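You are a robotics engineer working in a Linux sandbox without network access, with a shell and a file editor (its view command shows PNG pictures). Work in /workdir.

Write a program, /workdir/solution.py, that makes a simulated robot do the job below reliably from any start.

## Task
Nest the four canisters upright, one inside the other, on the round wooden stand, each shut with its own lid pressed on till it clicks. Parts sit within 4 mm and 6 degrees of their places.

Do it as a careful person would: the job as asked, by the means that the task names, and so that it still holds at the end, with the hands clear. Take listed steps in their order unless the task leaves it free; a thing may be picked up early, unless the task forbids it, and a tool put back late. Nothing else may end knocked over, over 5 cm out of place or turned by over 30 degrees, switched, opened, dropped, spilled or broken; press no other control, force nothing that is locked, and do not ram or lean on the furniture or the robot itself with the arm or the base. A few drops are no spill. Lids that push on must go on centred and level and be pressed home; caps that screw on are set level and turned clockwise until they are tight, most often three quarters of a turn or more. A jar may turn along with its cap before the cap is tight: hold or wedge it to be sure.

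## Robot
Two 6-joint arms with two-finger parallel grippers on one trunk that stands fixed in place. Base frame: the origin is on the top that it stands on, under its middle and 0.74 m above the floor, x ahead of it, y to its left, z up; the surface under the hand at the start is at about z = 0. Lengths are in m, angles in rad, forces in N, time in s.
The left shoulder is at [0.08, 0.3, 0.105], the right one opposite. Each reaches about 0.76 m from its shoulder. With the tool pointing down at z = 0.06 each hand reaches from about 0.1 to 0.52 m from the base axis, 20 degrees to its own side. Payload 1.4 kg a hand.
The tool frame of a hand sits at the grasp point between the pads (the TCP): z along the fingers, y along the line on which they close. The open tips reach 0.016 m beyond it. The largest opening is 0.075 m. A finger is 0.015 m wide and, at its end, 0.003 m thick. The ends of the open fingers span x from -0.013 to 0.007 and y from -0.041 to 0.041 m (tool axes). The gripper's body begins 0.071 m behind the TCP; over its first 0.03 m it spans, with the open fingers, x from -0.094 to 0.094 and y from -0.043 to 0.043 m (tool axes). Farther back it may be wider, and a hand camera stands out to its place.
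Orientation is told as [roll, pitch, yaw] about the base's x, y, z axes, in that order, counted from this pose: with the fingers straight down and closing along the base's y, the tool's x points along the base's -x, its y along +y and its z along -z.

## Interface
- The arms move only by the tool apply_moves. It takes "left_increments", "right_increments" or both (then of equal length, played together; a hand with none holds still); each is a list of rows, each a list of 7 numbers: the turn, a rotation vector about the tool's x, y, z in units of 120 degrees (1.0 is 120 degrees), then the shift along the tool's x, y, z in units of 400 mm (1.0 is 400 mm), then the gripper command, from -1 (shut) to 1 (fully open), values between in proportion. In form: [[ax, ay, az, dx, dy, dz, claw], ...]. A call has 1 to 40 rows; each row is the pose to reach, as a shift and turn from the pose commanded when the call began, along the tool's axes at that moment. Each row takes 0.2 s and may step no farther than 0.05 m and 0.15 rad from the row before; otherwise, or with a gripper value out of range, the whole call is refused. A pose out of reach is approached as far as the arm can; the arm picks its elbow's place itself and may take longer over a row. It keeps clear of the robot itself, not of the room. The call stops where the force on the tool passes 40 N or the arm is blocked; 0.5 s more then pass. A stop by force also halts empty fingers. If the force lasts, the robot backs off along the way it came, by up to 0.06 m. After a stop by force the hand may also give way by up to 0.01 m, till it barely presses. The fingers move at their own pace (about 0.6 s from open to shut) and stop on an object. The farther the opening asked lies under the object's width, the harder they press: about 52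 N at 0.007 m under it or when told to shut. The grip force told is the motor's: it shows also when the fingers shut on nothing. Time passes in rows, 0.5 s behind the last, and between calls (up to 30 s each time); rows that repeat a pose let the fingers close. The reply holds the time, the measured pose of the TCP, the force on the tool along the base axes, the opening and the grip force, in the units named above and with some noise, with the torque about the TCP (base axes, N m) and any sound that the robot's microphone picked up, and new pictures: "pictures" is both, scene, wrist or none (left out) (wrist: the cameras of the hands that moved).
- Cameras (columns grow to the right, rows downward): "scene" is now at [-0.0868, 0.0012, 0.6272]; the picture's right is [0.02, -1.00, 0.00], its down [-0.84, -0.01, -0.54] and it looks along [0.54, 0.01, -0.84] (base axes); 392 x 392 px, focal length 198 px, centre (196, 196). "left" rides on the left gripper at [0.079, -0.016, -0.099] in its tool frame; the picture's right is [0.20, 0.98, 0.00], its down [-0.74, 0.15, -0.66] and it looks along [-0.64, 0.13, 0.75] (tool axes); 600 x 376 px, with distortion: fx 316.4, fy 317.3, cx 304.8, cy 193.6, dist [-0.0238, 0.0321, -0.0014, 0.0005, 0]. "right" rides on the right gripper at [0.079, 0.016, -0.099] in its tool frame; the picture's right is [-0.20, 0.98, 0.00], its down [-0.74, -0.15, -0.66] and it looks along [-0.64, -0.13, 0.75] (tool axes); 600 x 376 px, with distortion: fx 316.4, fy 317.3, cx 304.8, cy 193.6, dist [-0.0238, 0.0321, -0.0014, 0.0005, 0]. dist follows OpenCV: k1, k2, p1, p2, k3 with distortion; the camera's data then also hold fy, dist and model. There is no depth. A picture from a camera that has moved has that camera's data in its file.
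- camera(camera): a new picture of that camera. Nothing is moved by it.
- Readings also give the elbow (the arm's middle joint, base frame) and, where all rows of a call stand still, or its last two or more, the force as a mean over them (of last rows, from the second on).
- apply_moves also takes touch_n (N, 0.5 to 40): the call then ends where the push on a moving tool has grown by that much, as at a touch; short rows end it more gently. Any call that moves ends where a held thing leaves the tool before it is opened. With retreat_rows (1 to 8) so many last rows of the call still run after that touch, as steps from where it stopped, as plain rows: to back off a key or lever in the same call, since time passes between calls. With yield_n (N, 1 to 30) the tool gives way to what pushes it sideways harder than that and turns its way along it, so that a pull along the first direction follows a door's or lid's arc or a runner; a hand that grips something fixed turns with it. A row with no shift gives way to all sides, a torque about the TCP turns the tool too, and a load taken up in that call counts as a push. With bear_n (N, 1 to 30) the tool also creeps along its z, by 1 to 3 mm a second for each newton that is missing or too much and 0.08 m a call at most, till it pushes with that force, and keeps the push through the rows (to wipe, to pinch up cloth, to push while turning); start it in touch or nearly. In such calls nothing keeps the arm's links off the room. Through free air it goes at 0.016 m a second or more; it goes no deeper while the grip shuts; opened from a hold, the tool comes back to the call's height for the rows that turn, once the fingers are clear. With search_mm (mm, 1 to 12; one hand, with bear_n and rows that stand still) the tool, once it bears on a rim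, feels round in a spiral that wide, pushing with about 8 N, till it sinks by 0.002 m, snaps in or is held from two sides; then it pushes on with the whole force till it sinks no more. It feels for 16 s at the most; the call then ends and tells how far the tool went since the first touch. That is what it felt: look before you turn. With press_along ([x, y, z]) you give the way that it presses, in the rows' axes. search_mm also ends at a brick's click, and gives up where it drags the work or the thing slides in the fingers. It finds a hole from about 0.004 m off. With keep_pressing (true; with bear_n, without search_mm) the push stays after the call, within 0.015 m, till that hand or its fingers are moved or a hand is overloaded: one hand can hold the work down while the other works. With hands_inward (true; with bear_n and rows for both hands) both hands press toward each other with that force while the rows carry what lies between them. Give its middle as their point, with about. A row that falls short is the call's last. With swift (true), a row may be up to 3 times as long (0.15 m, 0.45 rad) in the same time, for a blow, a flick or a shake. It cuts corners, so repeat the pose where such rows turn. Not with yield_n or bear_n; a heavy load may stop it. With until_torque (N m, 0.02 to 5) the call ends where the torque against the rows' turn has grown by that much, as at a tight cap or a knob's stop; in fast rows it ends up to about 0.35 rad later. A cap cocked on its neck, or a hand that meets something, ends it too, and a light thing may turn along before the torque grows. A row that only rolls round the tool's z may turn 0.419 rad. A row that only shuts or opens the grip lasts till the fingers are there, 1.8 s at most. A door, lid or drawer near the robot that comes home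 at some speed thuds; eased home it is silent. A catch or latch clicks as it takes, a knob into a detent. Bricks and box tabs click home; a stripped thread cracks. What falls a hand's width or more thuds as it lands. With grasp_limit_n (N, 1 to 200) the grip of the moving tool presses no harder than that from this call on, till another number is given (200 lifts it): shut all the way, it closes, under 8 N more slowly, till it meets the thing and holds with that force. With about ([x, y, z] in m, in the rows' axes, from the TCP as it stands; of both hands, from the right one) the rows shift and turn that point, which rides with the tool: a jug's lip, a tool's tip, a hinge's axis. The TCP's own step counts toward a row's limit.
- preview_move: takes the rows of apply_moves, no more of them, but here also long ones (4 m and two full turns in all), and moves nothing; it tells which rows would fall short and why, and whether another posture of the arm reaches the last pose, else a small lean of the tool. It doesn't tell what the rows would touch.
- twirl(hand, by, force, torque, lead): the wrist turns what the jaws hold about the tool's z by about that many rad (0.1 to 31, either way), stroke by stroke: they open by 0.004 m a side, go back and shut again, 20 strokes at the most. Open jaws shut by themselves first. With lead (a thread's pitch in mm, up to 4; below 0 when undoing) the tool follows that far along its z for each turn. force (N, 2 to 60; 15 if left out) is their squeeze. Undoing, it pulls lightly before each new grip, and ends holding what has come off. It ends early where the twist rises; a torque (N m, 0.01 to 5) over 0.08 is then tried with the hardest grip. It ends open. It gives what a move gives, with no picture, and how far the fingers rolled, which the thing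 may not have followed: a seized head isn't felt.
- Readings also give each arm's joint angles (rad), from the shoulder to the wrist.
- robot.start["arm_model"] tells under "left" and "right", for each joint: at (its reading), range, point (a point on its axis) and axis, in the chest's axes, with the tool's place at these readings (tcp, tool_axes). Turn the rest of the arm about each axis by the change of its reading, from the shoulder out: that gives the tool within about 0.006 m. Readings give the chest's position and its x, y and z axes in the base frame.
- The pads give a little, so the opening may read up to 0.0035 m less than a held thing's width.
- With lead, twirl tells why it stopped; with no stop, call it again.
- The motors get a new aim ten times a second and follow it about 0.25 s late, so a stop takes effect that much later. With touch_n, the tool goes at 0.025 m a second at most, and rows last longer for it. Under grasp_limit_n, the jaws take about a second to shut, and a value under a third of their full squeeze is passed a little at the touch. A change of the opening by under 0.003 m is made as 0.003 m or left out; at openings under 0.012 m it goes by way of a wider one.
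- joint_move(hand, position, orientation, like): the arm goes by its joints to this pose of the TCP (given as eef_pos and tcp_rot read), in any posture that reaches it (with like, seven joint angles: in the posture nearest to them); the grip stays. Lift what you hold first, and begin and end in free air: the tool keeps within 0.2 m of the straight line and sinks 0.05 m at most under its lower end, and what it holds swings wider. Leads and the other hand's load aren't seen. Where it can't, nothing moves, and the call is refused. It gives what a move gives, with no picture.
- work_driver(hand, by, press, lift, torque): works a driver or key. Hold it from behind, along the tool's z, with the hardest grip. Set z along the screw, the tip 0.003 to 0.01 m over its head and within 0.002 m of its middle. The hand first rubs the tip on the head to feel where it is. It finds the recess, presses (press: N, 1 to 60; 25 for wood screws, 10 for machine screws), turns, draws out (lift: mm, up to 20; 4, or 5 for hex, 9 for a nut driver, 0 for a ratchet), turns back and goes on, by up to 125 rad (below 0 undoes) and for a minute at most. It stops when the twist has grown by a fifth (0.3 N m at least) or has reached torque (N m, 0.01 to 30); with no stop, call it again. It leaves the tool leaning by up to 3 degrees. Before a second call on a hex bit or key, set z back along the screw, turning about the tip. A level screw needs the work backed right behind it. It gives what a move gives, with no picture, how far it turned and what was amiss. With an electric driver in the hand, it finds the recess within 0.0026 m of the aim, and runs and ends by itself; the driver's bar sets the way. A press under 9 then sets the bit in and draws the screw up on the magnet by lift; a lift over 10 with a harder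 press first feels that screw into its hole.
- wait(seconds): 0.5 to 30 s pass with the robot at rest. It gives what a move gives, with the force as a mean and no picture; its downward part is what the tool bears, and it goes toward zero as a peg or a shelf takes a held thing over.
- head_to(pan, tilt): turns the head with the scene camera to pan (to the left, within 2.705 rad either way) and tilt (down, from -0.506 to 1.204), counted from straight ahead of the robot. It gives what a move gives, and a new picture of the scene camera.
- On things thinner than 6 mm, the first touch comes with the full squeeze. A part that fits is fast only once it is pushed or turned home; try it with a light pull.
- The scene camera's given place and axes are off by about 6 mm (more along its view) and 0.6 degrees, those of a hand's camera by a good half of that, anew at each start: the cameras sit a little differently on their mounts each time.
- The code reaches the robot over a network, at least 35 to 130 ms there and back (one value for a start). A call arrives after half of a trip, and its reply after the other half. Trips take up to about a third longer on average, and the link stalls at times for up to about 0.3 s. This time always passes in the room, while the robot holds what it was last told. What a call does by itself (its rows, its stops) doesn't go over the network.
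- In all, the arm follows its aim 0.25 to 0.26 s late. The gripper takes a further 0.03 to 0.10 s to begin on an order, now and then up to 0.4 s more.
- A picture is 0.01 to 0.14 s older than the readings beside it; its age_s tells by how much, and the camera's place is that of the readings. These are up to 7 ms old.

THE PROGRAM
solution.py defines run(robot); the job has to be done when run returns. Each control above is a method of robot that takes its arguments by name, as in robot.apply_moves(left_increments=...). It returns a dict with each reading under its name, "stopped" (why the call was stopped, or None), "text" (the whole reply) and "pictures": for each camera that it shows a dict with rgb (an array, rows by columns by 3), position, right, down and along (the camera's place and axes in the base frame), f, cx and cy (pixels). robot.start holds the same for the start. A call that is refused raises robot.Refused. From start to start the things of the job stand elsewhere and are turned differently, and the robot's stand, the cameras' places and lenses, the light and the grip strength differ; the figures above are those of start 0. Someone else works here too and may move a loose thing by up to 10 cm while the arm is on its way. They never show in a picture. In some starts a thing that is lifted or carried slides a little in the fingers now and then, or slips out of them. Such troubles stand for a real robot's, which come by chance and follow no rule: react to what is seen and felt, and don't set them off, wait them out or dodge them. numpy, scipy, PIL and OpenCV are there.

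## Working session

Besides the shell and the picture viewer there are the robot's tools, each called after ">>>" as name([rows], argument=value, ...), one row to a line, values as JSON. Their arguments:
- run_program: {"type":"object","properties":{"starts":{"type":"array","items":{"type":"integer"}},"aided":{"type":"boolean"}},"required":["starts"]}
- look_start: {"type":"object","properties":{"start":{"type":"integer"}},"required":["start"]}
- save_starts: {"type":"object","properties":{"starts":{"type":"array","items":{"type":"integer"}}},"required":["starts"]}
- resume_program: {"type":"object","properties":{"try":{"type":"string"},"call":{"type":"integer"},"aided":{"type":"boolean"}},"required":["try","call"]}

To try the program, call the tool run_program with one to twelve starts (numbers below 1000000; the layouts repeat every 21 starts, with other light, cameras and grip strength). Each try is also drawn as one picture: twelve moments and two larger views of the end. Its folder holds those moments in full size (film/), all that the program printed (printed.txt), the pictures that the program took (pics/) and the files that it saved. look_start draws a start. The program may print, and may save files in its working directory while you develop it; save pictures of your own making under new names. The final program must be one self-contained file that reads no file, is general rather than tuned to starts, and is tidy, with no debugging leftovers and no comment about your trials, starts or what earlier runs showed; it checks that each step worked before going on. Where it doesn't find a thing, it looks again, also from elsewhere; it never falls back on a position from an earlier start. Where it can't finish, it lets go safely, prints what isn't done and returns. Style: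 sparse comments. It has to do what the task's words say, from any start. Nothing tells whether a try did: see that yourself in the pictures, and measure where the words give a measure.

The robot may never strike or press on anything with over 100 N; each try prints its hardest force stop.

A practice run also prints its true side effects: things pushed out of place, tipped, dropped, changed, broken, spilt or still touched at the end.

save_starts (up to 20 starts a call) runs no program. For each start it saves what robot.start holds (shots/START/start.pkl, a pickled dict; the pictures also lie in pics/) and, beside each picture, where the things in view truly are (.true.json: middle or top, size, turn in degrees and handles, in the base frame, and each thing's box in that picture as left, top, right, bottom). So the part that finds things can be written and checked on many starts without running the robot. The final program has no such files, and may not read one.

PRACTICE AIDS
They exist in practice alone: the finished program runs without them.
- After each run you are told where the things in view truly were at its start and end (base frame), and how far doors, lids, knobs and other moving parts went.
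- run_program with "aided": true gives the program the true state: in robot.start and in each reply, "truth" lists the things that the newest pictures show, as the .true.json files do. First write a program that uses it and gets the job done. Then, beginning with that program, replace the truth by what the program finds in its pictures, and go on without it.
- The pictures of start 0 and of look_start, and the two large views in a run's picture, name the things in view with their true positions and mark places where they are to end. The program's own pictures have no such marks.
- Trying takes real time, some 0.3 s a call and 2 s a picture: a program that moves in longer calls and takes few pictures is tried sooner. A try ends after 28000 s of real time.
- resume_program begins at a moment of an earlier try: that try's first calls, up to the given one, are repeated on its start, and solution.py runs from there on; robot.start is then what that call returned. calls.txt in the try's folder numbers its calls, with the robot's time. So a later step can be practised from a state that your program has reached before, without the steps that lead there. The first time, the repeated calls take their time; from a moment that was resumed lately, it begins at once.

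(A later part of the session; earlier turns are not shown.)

```bash
cd /workdir && ls dev dev/src && wc -l dev/src/*.py && cat dev/src/p1.py
```

```text
dev:
__pycache__
a.png
a1.py
a2.py
a3.py
a4.py
all.py
b.png
ba0.pkl
ba17.pkl
ba3.pkl
c1.py
cal.pkl
cal.py
cal2.pkl
cm.py
crop.py
ev.py
f1.py
f2.py
fit.py
fit0.pkl
fit17.pkl
fit3.pkl
geo.py
harness.py
jl.py
kin.py
kin0.py
lg.py
list.py
list.txt
list2.py
m0.png
m1.png
m2.png
m3.png
mk.sh
mock.py
mont.py
mv.py
n.sh
off.py
pics.py
plot.py
replay.py
res.sh
s1.py
s2.py
s3.py
src
t1.py
t2.py
t3.py
t4.py
t5.py
t6.py
t7.py
tp1.py
tp2.py
tp3.py
tp4.py
tp5.py
tp6.py
tp7.py
w0.png
w1.png
w2.png
w3.png
w4.png
why.py
x1.py
x2.py
x3.py
x4.py
x5.py
xl.py

dev/src:
p1.py
p2.py
p3.py
p4.py
p4_old.txt
  511 dev/src/p1.py
  223 dev/src/p2.py
  240 dev/src/p3.py
  516 dev/src/p4.py
 1490 total
"""Nests four lidded canisters on the wooden stand, working from the inside out.

The head camera finds things roughly. The hand cameras fit their outlines, and one Kalman filter
learns from these fits both where the things are and how far the arms' readings are off.
"""
import cv2
import numpy as np
from scipy.sparse.csgraph import dijkstra
from scipy.spatial import ConvexHull
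from scipy.spatial.transform import Rotation

MM = 1e-3
UP = np.array([0., 0., 1.])
DOWN = np.diag([-1., 1., -1.])

# name: colour, radius, height, weight in N
THINGS = {
    'stand': ('wood', 98 * MM, 22 * MM, 0.),
    'flour canister': ('yellow', 78 * MM, 123 * MM, 1.5),
    'sugar canister': ('orange', 62 * MM, 96 * MM, 1.),
    'coffee canister': ('green', 46 * MM, 69 * MM, .5),
    'tea canister': ('brown', 30 * MM, 42 * MM, .2),
    'large lid': ('cream', 82 * MM, 28 * MM, .6),
    'medium lid': ('cream', 66 * MM, 28 * MM, .4),
    'small lid': ('cream', 50 * MM, 28 * MM, .25),
    'tiny lid': ('cream', 34 * MM, 28 * MM, .1),
}
STEPS = [('tiny lid', 'tea canister'), ('tea canister', 'coffee canister'), ('small lid', 'coffee canister'),
         ('coffee canister', 'sugar canister'), ('medium lid', 'sugar canister'), ('flour canister', 'stand'),
         ('sugar canister', 'flour canister'), ('large lid', 'flour canister')]
WALL, FLOOR = 2 * MM, 4 * MM
SKIRT, OVERLAP, KNOB_R = 12 * MM, 8 * MM, 11 * MM
RECESS_R, RECESS_Z = 80 * MM, 10 * MM
# The edges: which way they face (outward, upward), then in mm how much wider and higher they are than
# nominal and their rounding, where they show when they face the camera, and their weights in both cases
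EDGES = {
    'lid': ((1, 1), (-.55, -.75, .65), (-.7, -1.05), (1, 1)),
    'skirt': ((1, -1), (.3, -.2, .35), (0, 0), (.4, 0)),
    'knob': ((1, 1), (1.55, 0, 1.85), (1.55, -1.), (.2, .2)),
    'rim': ((1, 1), (-.1, .3, 1.15), (-.15, 0), (.9, .3)),
    'mouth': ((-1, 1), (-.15, .35, .7), (-.2, .85), (.9, .3)),
    'stand': ((1, 1), (-.85, -.95, 1.65), (-1., -1.95), (1, 1)),
    'recess': ((-1, 1), (.35, .25, 0), (.25, .45), (.6, .6)),
    'foot': ((1, -1), (0, 0, 3.), (0, 0), (0, 0)),
}

# The left arm; the right one is its mirror image.
BASE = np.array([.06, .3, 0.])
SHOULDER_R, SHOULDER_Z = .02, .105
UPPER_ARM, FOREARM, FOREARM_BEND, WRIST_LINK = .264, .25224, .2402, .074
WRIST = np.array([-.044, 0., -.1662])
JOINT_LOW = np.array([-2.2, -1.3, .27, -1.52, .06, -2.03])
JOINT_HIGH = np.array([2.2, 2., 3.03, 1.52, 3.08, 2.03])
STIFFNESS = np.array([80., 80., 80., 10., 10., 10.])
LEVERS = np.array([.45, .45, .35, .25, .17, .1])
BLOCKED = np.array([.04, .05, .05, .09, .09, .09])
FULL_OPENING = 75 * MM
ROOMY, TIGHT = 28 * MM, 10 * MM
HOVER, HOP = 40 * MM, 8 * MM
# Cross-sections of a finger: z, near x, far x, thickness
FINGER = np.array([[15.3, 6, -7.3, 2.5], [-11.5, 6.2, -26.4, 7.3], [-52, 6.3, -55, 24], [-62, 6.3, -62, 24]]) * MM
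CAMERA_AT = np.array([79., -16.3, -98.6]) * MM
CAMERA_TURN = np.array([-.5998, -.4883, 1.304])
# Expected size of the errors: base shift and tilt, joint offsets and gains, flex, link lengths and
# twists, tool shift and turn, focal length and picture centre
ERROR_SPREAD = np.r_[.008, .004, .003, [.02] * 3, [.03] * 5, [.008] * 6, [.003] * 3, [.004] * 2, [.005] * 3,
                     [.001] * 3, [.008] * 3, .005, 3., 3.]


class Trouble(Exception):
    """A step did not go as planned."""


def turn(vector):
    return Rotation.from_rotvec(vector).as_matrix()


def turn_of(matrix):
    return Rotation.from_matrix(matrix).as_rotvec()


def norm(vectors):
    return np.linalg.norm(vectors, axis=-1)


def ramp(value, low, high):
    return np.clip((value - low) / (high - low), 0, 1)


def ring(radius, z, angles):
    return np.stack([radius * np.cos(angles), radius * np.sin(angles), z + 0 * angles], -1)


def around(count):
    return np.arange(count) * 2 * np.pi / count


def eased(steps):
    """Fractions of a way that starts and ends gently, and is about that many steps long."""
    count = int(1.5 * steps) + 1
    return (1 - np.cos(np.pi * np.arange(1, count + 1) / count)) / 2


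class Thing:
    """A stand, canister or lid. Its origin is the middle of its underside."""

    def __init__(self, name, first):
        self.name = name
        self.colour, self.radius, self.height, self.weight = THINGS[name]
        self.is_lid, self.is_stand = self.colour == 'cream', self.colour == 'wood'
        self.slot = slice(first, first + 5)
        self.lid = self.holder = self.seat = None
        self.found = self.confirmed = self.is_full = self.in_place = False
        self.not_at, self.nudges = [], 0

    @property
    def has_knob(self):
        return self.is_lid or self.lid is not None

    @property
    def lid_z(self):
        return 0. if self.is_lid else self.height - OVERLAP

    @property
    def top(self):
        return self.lid_z + self.lid.height if self.lid else self.height

    @property
    def width(self):
        return (self.lid or self).radius

    def solids(self):
        """Hollow cylinders: inner radius, outer radius, bottom, top."""
        r, h, z = self.radius, self.height, self.lid_z
        if self.is_stand:
            return [(RECESS_R, r, 0, h), (-1, r, 0, RECESS_Z)]
        solids = [] if self.is_lid else [(r - WALL, r, 0, h), (-1, r, 0, FLOOR)]
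        if self.has_knob:
            solids += [(-1, self.width, z, z + SKIRT), (-1, KNOB_R, z + SKIRT, self.top)]
        return solids

    def drums(self):
        """The parts that make up the silhouette: colour, radius, bottom, top."""
        drums = [] if self.is_lid else [(self.colour, self.radius, 0, self.lid_z if self.lid else self.height)]
        if self.has_knob:
            drums.append(('cream', self.width - .2 * MM, self.lid_z, self.lid_z + SKIRT))
        return drums

    def edges(self, eye):
        """Edge points as seen from eye: place, tangent, weight, whether convex, silhouette colour."""
        groups = []

        def add_ring(radius, z, edge, near='', far=''):
            facing, (wider, higher, rounding), shaded, weights = EDGES[edge]
            angles = around(int(np.clip(radius / MM * 1.3, 20, 84)))
            toward = ring(1, 0, angles) @ eye - radius
            grazing = np.c_[eye[2] - z + 0 * toward, -toward] / np.hypot(eye[2] - z, toward)[:, None]
            grazing *= np.sign(grazing @ facing)[:, None]
            is_silhouette = (grazing * facing >= 0).all(1)
            shifts = MM * np.where(is_silhouette[:, None], rounding * (grazing - facing) + [wider, higher], shaded)
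            groups.append((ring(radius + shifts[:, 0], z + shifts[:, 1], angles), ring(1, 0, angles + np.pi / 2),
                           np.where(is_silhouette, *weights), 0 * angles + facing[0], np.where(toward > 0, near, far)))

        if self.has_knob:
            add_ring(self.width, self.lid_z + SKIRT, 'lid', 'cream', 'cream')
            add_ring(self.width, self.lid_z, 'skirt')
            add_ring(KNOB_R, self.top, 'knob')
        elif self.is_stand:
            add_ring(self.radius, self.height, 'stand', far=self.colour)
            add_ring(RECESS_R, self.height, 'recess')
        else:
            add_ring(self.radius, self.height, 'rim', far=self.colour)
            add_ring(self.radius - WALL, self.height, 'mouth')
        if not self.is_lid:
            add_ring(self.radius, 0, 'foot', near=self.colour)
            z = np.arange(6 * MM, self.height - OVERLAP, 6 * MM)
            for sign in (-1, 1):
                angle = np.arctan2(eye[1], eye[0]) + sign * np.arccos(min(self.radius / norm(eye[:2]), 1))
                groups.append((ring(self.radius - MM, z, angle + 0 * z), np.outer(0 * z + sign, UP), 0 * z, 0 * z + 1,
                               np.full(len(z), self.colour)))
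        return [np.concatenate(column) for column in zip(*groups)]

    def hides(self, points, eye):
        """Which of the points lie behind this thing; all in its own frame."""
        rays = eye - points
        rise = np.where(abs(rays[:, 2]) < 1e-9, 1e-9, rays[:, 2])
        nearest = -(points[:, :2] * rays[:, :2]).sum(1) / ((rays[:, :2] ** 2).sum(1) + 1e-12)
        hidden = np.zeros(len(points), bool)
        for inner, outer, low, high in self.solids():
            skin = min(1.8 * MM, .4 * (outer - inner))
            ends = np.sort([(low + skin - points[:, 2]) / rise, (high - skin - points[:, 2]) / rise], 0).clip(0, 1)
            steps = np.vstack([ends, nearest.clip(*ends)])
            radii = norm(points[:, :2] + steps[..., None] * rays[:, :2])
            hidden |= (ends[1] > ends[0]) & (radii.min(0) < outer - skin) & (radii.max(0) > inner + skin)
        return hidden


class View:
    """A picture with its camera."""

    def __init__(self, picture):
        self.picture = picture
        self.eye = np.array(picture['position'], float)
        axes = np.column_stack([picture['right'], picture['down'], picture['along']])
        self.axes = Rotation.from_matrix(axes).as_matrix()
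        self.lens = np.zeros(3)
        rgb = np.asarray(picture['rgb'], np.float32)
        self.light = cv2.GaussianBlur(rgb + 25, (0, 0), .45)
        self.blind = np.zeros(rgb.shape[:2], np.uint8)
        tone = np.log(cv2.GaussianBlur(rgb, (0, 0), .7) + 10)
        chroma = tone[..., :2] - tone[..., 1:]
        grey = chroma[(abs(chroma - .04).max(2) < .16) & (tone[..., 1] > 4)]
        chroma -= np.median(grey, 0) if len(grey) > 500 else .05
        red, yellow = chroma[..., 0], chroma[..., 1]
        warm = ramp(1.6 * red - yellow, -.15, .1)
        self.neutral = ramp(norm(chroma), .5, .3)
        self.likeness = {
            'green': ramp(yellow, .1, .35) * ramp(red, .14, .02),
            'yellow': ramp(yellow, .2, .5) * ramp(red, .02, .12) * (1 - warm),
            'orange': ramp(red, .3, .55) * warm,
            'brown': ramp(red - .4 * yellow, .05, .2) * warm * ramp(yellow, .7, .45),
            'wood': ramp(red - .4 * yellow, .03, .15) * warm * ramp(red, .7, .5),
            'cream': tone[..., 2] / .3,
        }

    def project(self, points):
        c = self.picture
        local = (points - self.eye) @ self.axes
        depth = np.maximum(local[..., 2], 1e-3)
        x, y = (local[..., 0] / depth).clip(-5, 5), (local[..., 1] / depth).clip(-5, 5)
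        k1, k2, p1, p2 = c.get('dist', np.zeros(5))[:4]
        square = x * x + y * y
        radial = 1 + np.minimum(square, 2) * (k1 + k2 * np.minimum(square, 2))
        u = c['f'] * (x * radial + 2 * p1 * x * y + p2 * (square + 2 * x * x))
        v = c.get('fy', c['f']) * (y * radial + p1 * (square + 2 * y * y) + 2 * p2 * x * y)
        pixels = np.stack([u, v], -1) * (1 + self.lens[0]) + [c['cx'], c['cy']] + self.lens[1:]
        return np.where(local[..., 2:] > .01, pixels, -1e3)

    def normals(self, points, tangents):
        along = self.project(points + 1e-4 * tangents) - self.project(points)
        return along[..., ::-1] * [-1, 1] / (norm(along)[..., None] + 1e-12)

    def cover(self, mask, points, border):
        """Marks the convex hull of the points in the mask."""
        pixels = self.project(points)
        pixels = pixels[pixels[:, 0] != -1e3]
        if len(pixels) > 2:
            hull = cv2.convexHull(pixels.round().astype(np.int32))
            cv2.fillConvexPoly(mask, hull, 1)
            cv2.polylines(mask, [hull], True, 1, 2 * border + 1)

    @staticmethod
    def read(image, pixels):
        rows, columns = image.shape[:2]
        return image[pixels[..., 1].astype(int).clip(0, rows - 1), pixels[..., 0].astype(int).clip(0, columns - 1)]

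    def sees(self, pixels, blind=None):
        inside = ((pixels > 4) & (pixels < np.array(self.blind.shape[::-1]) - 4)).all(-1)
        return inside & (self.read(self.blind if blind is None else blind, pixels) == 0)

    def contrast(self, colour, inside, outside):
        """How much more the inside pixels look like the colour than the outside ones, from -1 to 1."""
        image = self.likeness[colour]
        step = (self.read(image, inside) - self.read(image, outside)).clip(-1, 1)
        return step * self.read(self.neutral, inside) if colour == 'cream' else step

    def nearest_edges(self, pixels, normals, reach):
        """For each pixel, the offset along its normal to the likeliest edge, and how good that edge is."""
        length = np.ceil(max(3, 2.5 * reach))
        steps = np.arange(-length - 1, length + 1.01, .5)
        profile = 0
        for aside in (-1.5, 0, 1.5):
            middle = pixels + aside * normals[:, ::-1] * [-1, 1] - .5
            at = (middle[:, None] + steps[:, None] * normals[:, None]).astype(np.float32)
            profile = profile + cv2.remap(self.light, at, None, cv2.INTER_CUBIC, borderMode=cv2.BORDER_REPLICATE)
        slope = (profile[:, 2:] - profile[:, :-2]) / profile.mean(1, keepdims=True)
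        grey = slope.mean(2)
        strength = np.sqrt(grey ** 2 + 3 * ((slope - grey[..., None]) ** 2).sum(2))
        before, here, after = strength[:, :-2], strength[:, 1:-1], strength[:, 2:]
        peak = (here >= before) & (here > after) & (here > .015)
        offset = steps[2:-2] + peak * .25 * (before - after) / np.minimum(before - 2 * here + after, -1e-9)
        score = peak * here / (here + .08) * np.exp(-.5 * (offset / reach) ** 2)
        best = np.arange(len(pixels)), score.argmax(1)
        return offset[best], score[best]

    def by_shift(self, points, normals):
        """How many pixels an edge moves along its normal for each metre that its point moves."""
        local = (points - self.eye) @ self.axes
        inward = -(normals * local[:, :2]).sum(1) / local[:, 2]
        return (np.c_[normals, inward] * self.picture['f'] / local[:, 2:]) @ self.axes.T

    def match(self, drums, places, blind):
        """How well the silhouette of the drums shows at each of the places, from -1 to 1."""
        total = seen = whole = 0
        to_eye = self.eye - places
        heading = np.arctan2(to_eye[:, 1], to_eye[:, 0])[:, None]
        for colour, radius, low, high in drums:
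            half = np.arccos(np.minimum(radius / norm(to_eye[:, :2]), 1))[:, None]
            near, far, rise = np.linspace(-1, 1, 9), np.linspace(0, 1, 15), np.array([.33, .67])
            angles = np.hstack([half * near, half + 0 * rise, half + 2 * (np.pi - half) * far, -half + 0 * rise])
            z = low + (high - low) * np.r_[0 * near, rise, 0 * far + 1, rise[::-1]]
            pixels = self.project(places[:, None] + ring(radius, z, heading + angles))
            along = np.roll(pixels, -1, 1) - np.roll(pixels, 1, 1)
            length = norm(along) + 1e-9
            centre = pixels.mean(1, keepdims=True)
            margin = 1.2 + .07 * norm(pixels - centre).mean(1)[:, None, None]
            outward = margin * along[..., ::-1] * [-1, 1] / length[..., None]
            step = np.minimum(self.contrast(colour, pixels - outward, pixels + outward),
                              self.contrast(colour, .6 * pixels + .4 * centre, pixels + outward) + .2)
            step = 2 * step - 1 if colour == 'cream' else step
            weight = length * (self.sees(pixels + outward, blind) & self.sees(pixels - outward, blind))
            total, seen, whole = total + (weight * step).sum(1), seen + weight.sum(1), whole + length.sum(1)
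        return total / np.maximum(seen + .15 * whole + 10, .6 * whole), seen / whole


class Belief:
    """Kalman filter over the arms' errors and the things' poses."""

    def __init__(self):
        count = len(ERROR_SPREAD)
        self.things = {name: Thing(name, 2 * count + 5 * i) for i, name in enumerate(THINGS)}
        self.present = list(self.things.values())
        self.mean = np.zeros(2 * count + 5 * len(THINGS))
        self.cov = np.diag(np.r_[ERROR_SPREAD, ERROR_SPREAD, np.ones(5 * len(THINGS))] ** 2)
        self.random = np.random.default_rng(0)

    def standing(self, *without):
        return [t for t in self.present if t.found and not t.holder and t not in without]

    def place(self, thing):
        return self.pose(thing)[0]

    def pose(self, thing):
        origin, axes = thing.holder.load_frame() if thing.holder else (np.zeros(3), np.eye(3))
        state = self.mean[thing.slot]
        return origin + axes @ state[:3], axes @ turn(np.r_[state[3:], 0])

    def put(self, thing, place, across, height=.05 * MM, tilt=.001):
        self.mean[thing.slot] = np.r_[place, 0, 0]
        self.cov[thing.slot], self.cov[:, thing.slot] = 0, 0
        self.loosen(thing, across, height, tilt)
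        thing.found = True

    def loosen(self, thing, across, height=0., tilt=0.):
        self.cov[thing.slot, thing.slot] += np.diag([across, across, height, tilt, tilt]) ** 2

    def drift(self, arm):
        """Allows for the errors that the arm's model does not follow from one posture to another."""
        index = arm.slot.start + np.r_[0:3, 28:31]
        way, arm.looked_from = norm((arm.joints - arm.looked_from) * LEVERS), arm.joints
        self.cov[index, index] += np.repeat([.6 * MM, .0015], 3) ** 2 * min(way / .3, 1)

    def unhidden(self, view, points, owner):
        free = np.ones(len(points), bool)
        for thing in self.present:
            if thing.found or thing is owner:
                origin, axes = self.pose(thing)
                free &= ~thing.hides((points - origin) @ axes, (view.eye - origin) @ axes)
        return free

    def outline(self, thing, view, origin, axes):
        """The thing's edges at the given pose, less those that things hide."""
        points, tangents, *rest = thing.edges((view.eye - origin) @ axes)
        believed, believed_axes = self.pose(thing)
        free = self.unhidden(view, believed + points @ believed_axes.T, thing)
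        return [origin + points[free] @ axes.T, tangents[free] @ axes.T] + [column[free] for column in rest]

    def share(self, thing, view):
        """How much of the thing's edges the view should show, from 0 to 1."""
        points, _, weights, *_ = self.outline(thing, view, *self.pose(thing))
        shown = weights[view.sees(view.project(points))].sum()
        return shown / thing.edges(np.ones(3))[2].sum() * (shown > 15)

    def spot(self, thing, view):
        """Searches the table in a picture; gives the likeliest place and its score."""
        blind = view.blind.copy()
        for other in self.present:
            if other.found and other is not thing:
                origin, axes = self.pose(other)
                for _, radius, low, high in other.drums():
                    shell = np.vstack([ring(radius, z, around(24)) for z in (low, high)])
                    view.cover(blind, origin + shell @ axes.T, 1)
        places = np.mgrid[0:.9:.005, -1.1:1.1:.005, 0:1].reshape(3, -1).T
        places = places[norm(abs(places) - BASE) < .83]
        middles = view.project(places + UP * thing.top / 2)
        likely = view.sees(middles, 0 * blind)
        if not thing.has_knob:
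            likely &= view.read(cv2.dilate(view.likeness[thing.colour], np.ones((5, 5))), middles) > .3
        for other in self.standing(thing):
            if other.top > self.place(thing)[2] + MM and abs(self.place(other)[2]) < 2 * MM:
                likely &= norm((places - self.place(other))[:, :2]) > thing.width + other.width - 20 * MM
        for place in thing.not_at:
            likely &= norm(places - place) > 30 * MM
        if not likely.any():
            return np.zeros(3), -1.
        places = places[likely]
        scores = np.concatenate([view.match(thing.drums(), part, blind)[0]
                                 for part in np.array_split(places, len(places) // 4000 + 1)])
        fine = np.mgrid[-3:4, -3:4, 0:1].reshape(3, -1).T * 1.3 * MM
        places = (places[np.argsort(-scores)[:8], None] + fine).reshape(-1, 3)
        scores = view.match(thing.drums(), places, blind)[0]
        best = places[scores.argmax()]
        return best, scores.max() - max(norm(abs(best) - BASE) - .68, 0)

    def link(self, thing, arm, origin):
        """How the state moves what the camera sees: the thing's shift and tilt, the lens, the edges' bias."""
        link = np.zeros((10, len(self.mean)))
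        if thing.holder:
            axes = thing.holder.load_frame()[1]
            link[:3, thing.slot][:, :3], link[3:5, thing.slot][:, 3:] = axes, axes[:2, :2]
        else:
            link[:5, thing.slot] = np.eye(5)
            shifts, turns = np.split(arm.error_basis(arm.joints), 2)
            link[:3, arm.slot] = -shifts - np.cross(turns.T, origin - arm.pose()[0]).T
            link[3:5, arm.slot] = -turns[:2]
        link[5:8, arm.slot][:, -3:] = np.eye(3)
        return link

    def guess(self, view, outline, origin, prior):
        """The shift and tilt, within the prior, at which the colours fit the silhouette best."""
        points, tangents, _, _, colours = (column[outline[4] != ''] for column in outline)
        normals = view.normals(points, tangents)
        root, stiffness = np.linalg.cholesky(prior[:5, :5]), np.linalg.inv(prior[:5, :5])
        blur = np.sqrt(np.trace(prior[:3, :3])) * view.picture['f'] / norm(view.eye - origin)
        seeds, scale, count = np.zeros((1, 5)), 1.2, 1500
        while len(points) > 5:
            tries = self.random.normal(size=(count, 5)) @ root.T * scale + seeds[np.arange(count) % len(seeds)]
            tries = np.vstack([seeds, tries])
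            tilts = np.c_[tries[:, 3:], 0 * tries[:, 0]]
            pixels = view.project(points + tries[:, None, :3] + np.cross(tilts[:, None], points - origin))
            outward = normals * (1.5 + .2 * scale * blur)
            steps = sum((colours == colour) * view.contrast(colour, pixels - outward, pixels + outward)
                        for colour in np.unique(colours))
            seen = view.sees(pixels)
            score = (steps * seen).sum(1) / (seen.sum(1) + 12) - .008 * (tries @ stiffness * tries).sum(1)
            seeds, scale, count = tries[np.argsort(-score)[:12]], scale * .4, 500
            if scale * blur < 1.5:
                break
        return np.r_[seeds[0], np.zeros(5)]

    def fit(self, thing, view, prior, state):
        """Fits the edges; gives the result, its information and how well the picture bears it out."""
        believed, believed_axes = self.pose(thing)
        stiffness = np.linalg.inv(prior)
        centre = np.array([view.picture['cx'], view.picture['cy']])
        for reach in (3, 2, 1.5, 1, .8, .7, .7):
            origin = believed + state[:3]
            outline = self.outline(thing, view, origin, turn(np.r_[state[3:5], 0]) @ believed_axes)
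            seen = view.sees(view.project(outline[0]))
            points, tangents, weights, convex, colours = (column[seen] for column in outline)
            if weights.sum() < 12:
                return None
            pixels, normals = view.project(points), view.normals(points, tangents)
            by_shift = view.by_shift(points, normals)
            rows = np.c_[by_shift, np.cross(points - origin, by_shift)[:, :2],
                         (normals * (pixels - centre)).sum(1), normals, convex, 1 + 0 * convex]
            pixels = pixels + normals * (rows[:, 5:] @ state[5:])[:, None]
            offsets, scores = view.nearest_edges(pixels, normals, reach)
            weighted = rows.T * weights * scores / (.6 * reach) ** 2
            information, pull = weighted @ rows, weighted @ (offsets + rows @ state)
            state = np.linalg.solve(information + stiffness, pull)
        steps = sum((colours == colour) * view.contrast(colour, pixels - 2.5 * normals, pixels + 2.5 * normals)
                    for colour in np.unique(colours) if colour)
        contrast = np.sum(steps) / ((colours != '').sum() + 4)
        return state, information, pull, (weights * scores).sum() / (weights.sum() + 5), contrast

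    def track(self, thing, view, arm):
        """Updates the belief from one thing in a hand camera's picture.

        Gives True if it was seen, False if it is not where it should be, None if too little of it shows.
        """
        arm.aim(view)
        origin, axes = self.pose(thing)
        outline = self.outline(thing, view, origin, axes)
        share, distance = self.share(thing, view), norm(view.eye - origin)
        if share < .2 or distance > .65:
            return None
        link = self.link(thing, arm, origin)
        noise = np.diag(np.r_[[.1 * MM + distance * 1.3e-3] * 3, .004, .004, 1e-4, .1, .1, .3, .3] ** 2)
        tight = link @ self.cov @ link.T + noise
        loose = tight + np.diag(np.r_[6 * MM, 6 * MM, 1.5 * MM, .01, .01, np.zeros(5)] ** 2)
        starts = np.zeros(10), self.guess(view, outline, origin, loose)
        fits = [fit for fit in (self.fit(thing, view, loose, start) for start in starts) if fit]
        if not fits:
            return None
        state, information, pull, support, contrast = max(fits, key=lambda fit: fit[3] + .3 * fit[4])
        if support + .15 * max(contrast, 0) < .35 or (contrast < .15 and not thing.confirmed):
            return False if share > .35 else None
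        is_sure = support + .15 * contrast > .45
        if not (is_sure or thing.confirmed):
            return None

        def surprise(prior):
            return (np.linalg.slogdet(np.eye(10) + prior @ information)[1]
                    - pull @ np.linalg.solve(information + np.linalg.inv(prior), pull))

        if surprise(tight) > surprise(loose) + 14:
            if not is_sure:
                return None
            self.loosen(thing, 6 * MM, *((3 * MM, .05) if thing.holder else ()))
        noise[:3, :3] += np.eye(3) * (.03 * norm(state[:3])) ** 2
        prior = link @ self.cov @ link.T + noise
        gain = np.linalg.solve(prior, link @ self.cov).T
        posterior = np.linalg.inv(information + np.linalg.inv(prior))
        self.mean += gain @ posterior @ pull
        self.cov -= gain @ (prior - posterior) @ gain.T
        self.cov = (self.cov + self.cov.T) / 2
        thing.confirmed = True
        return True
```

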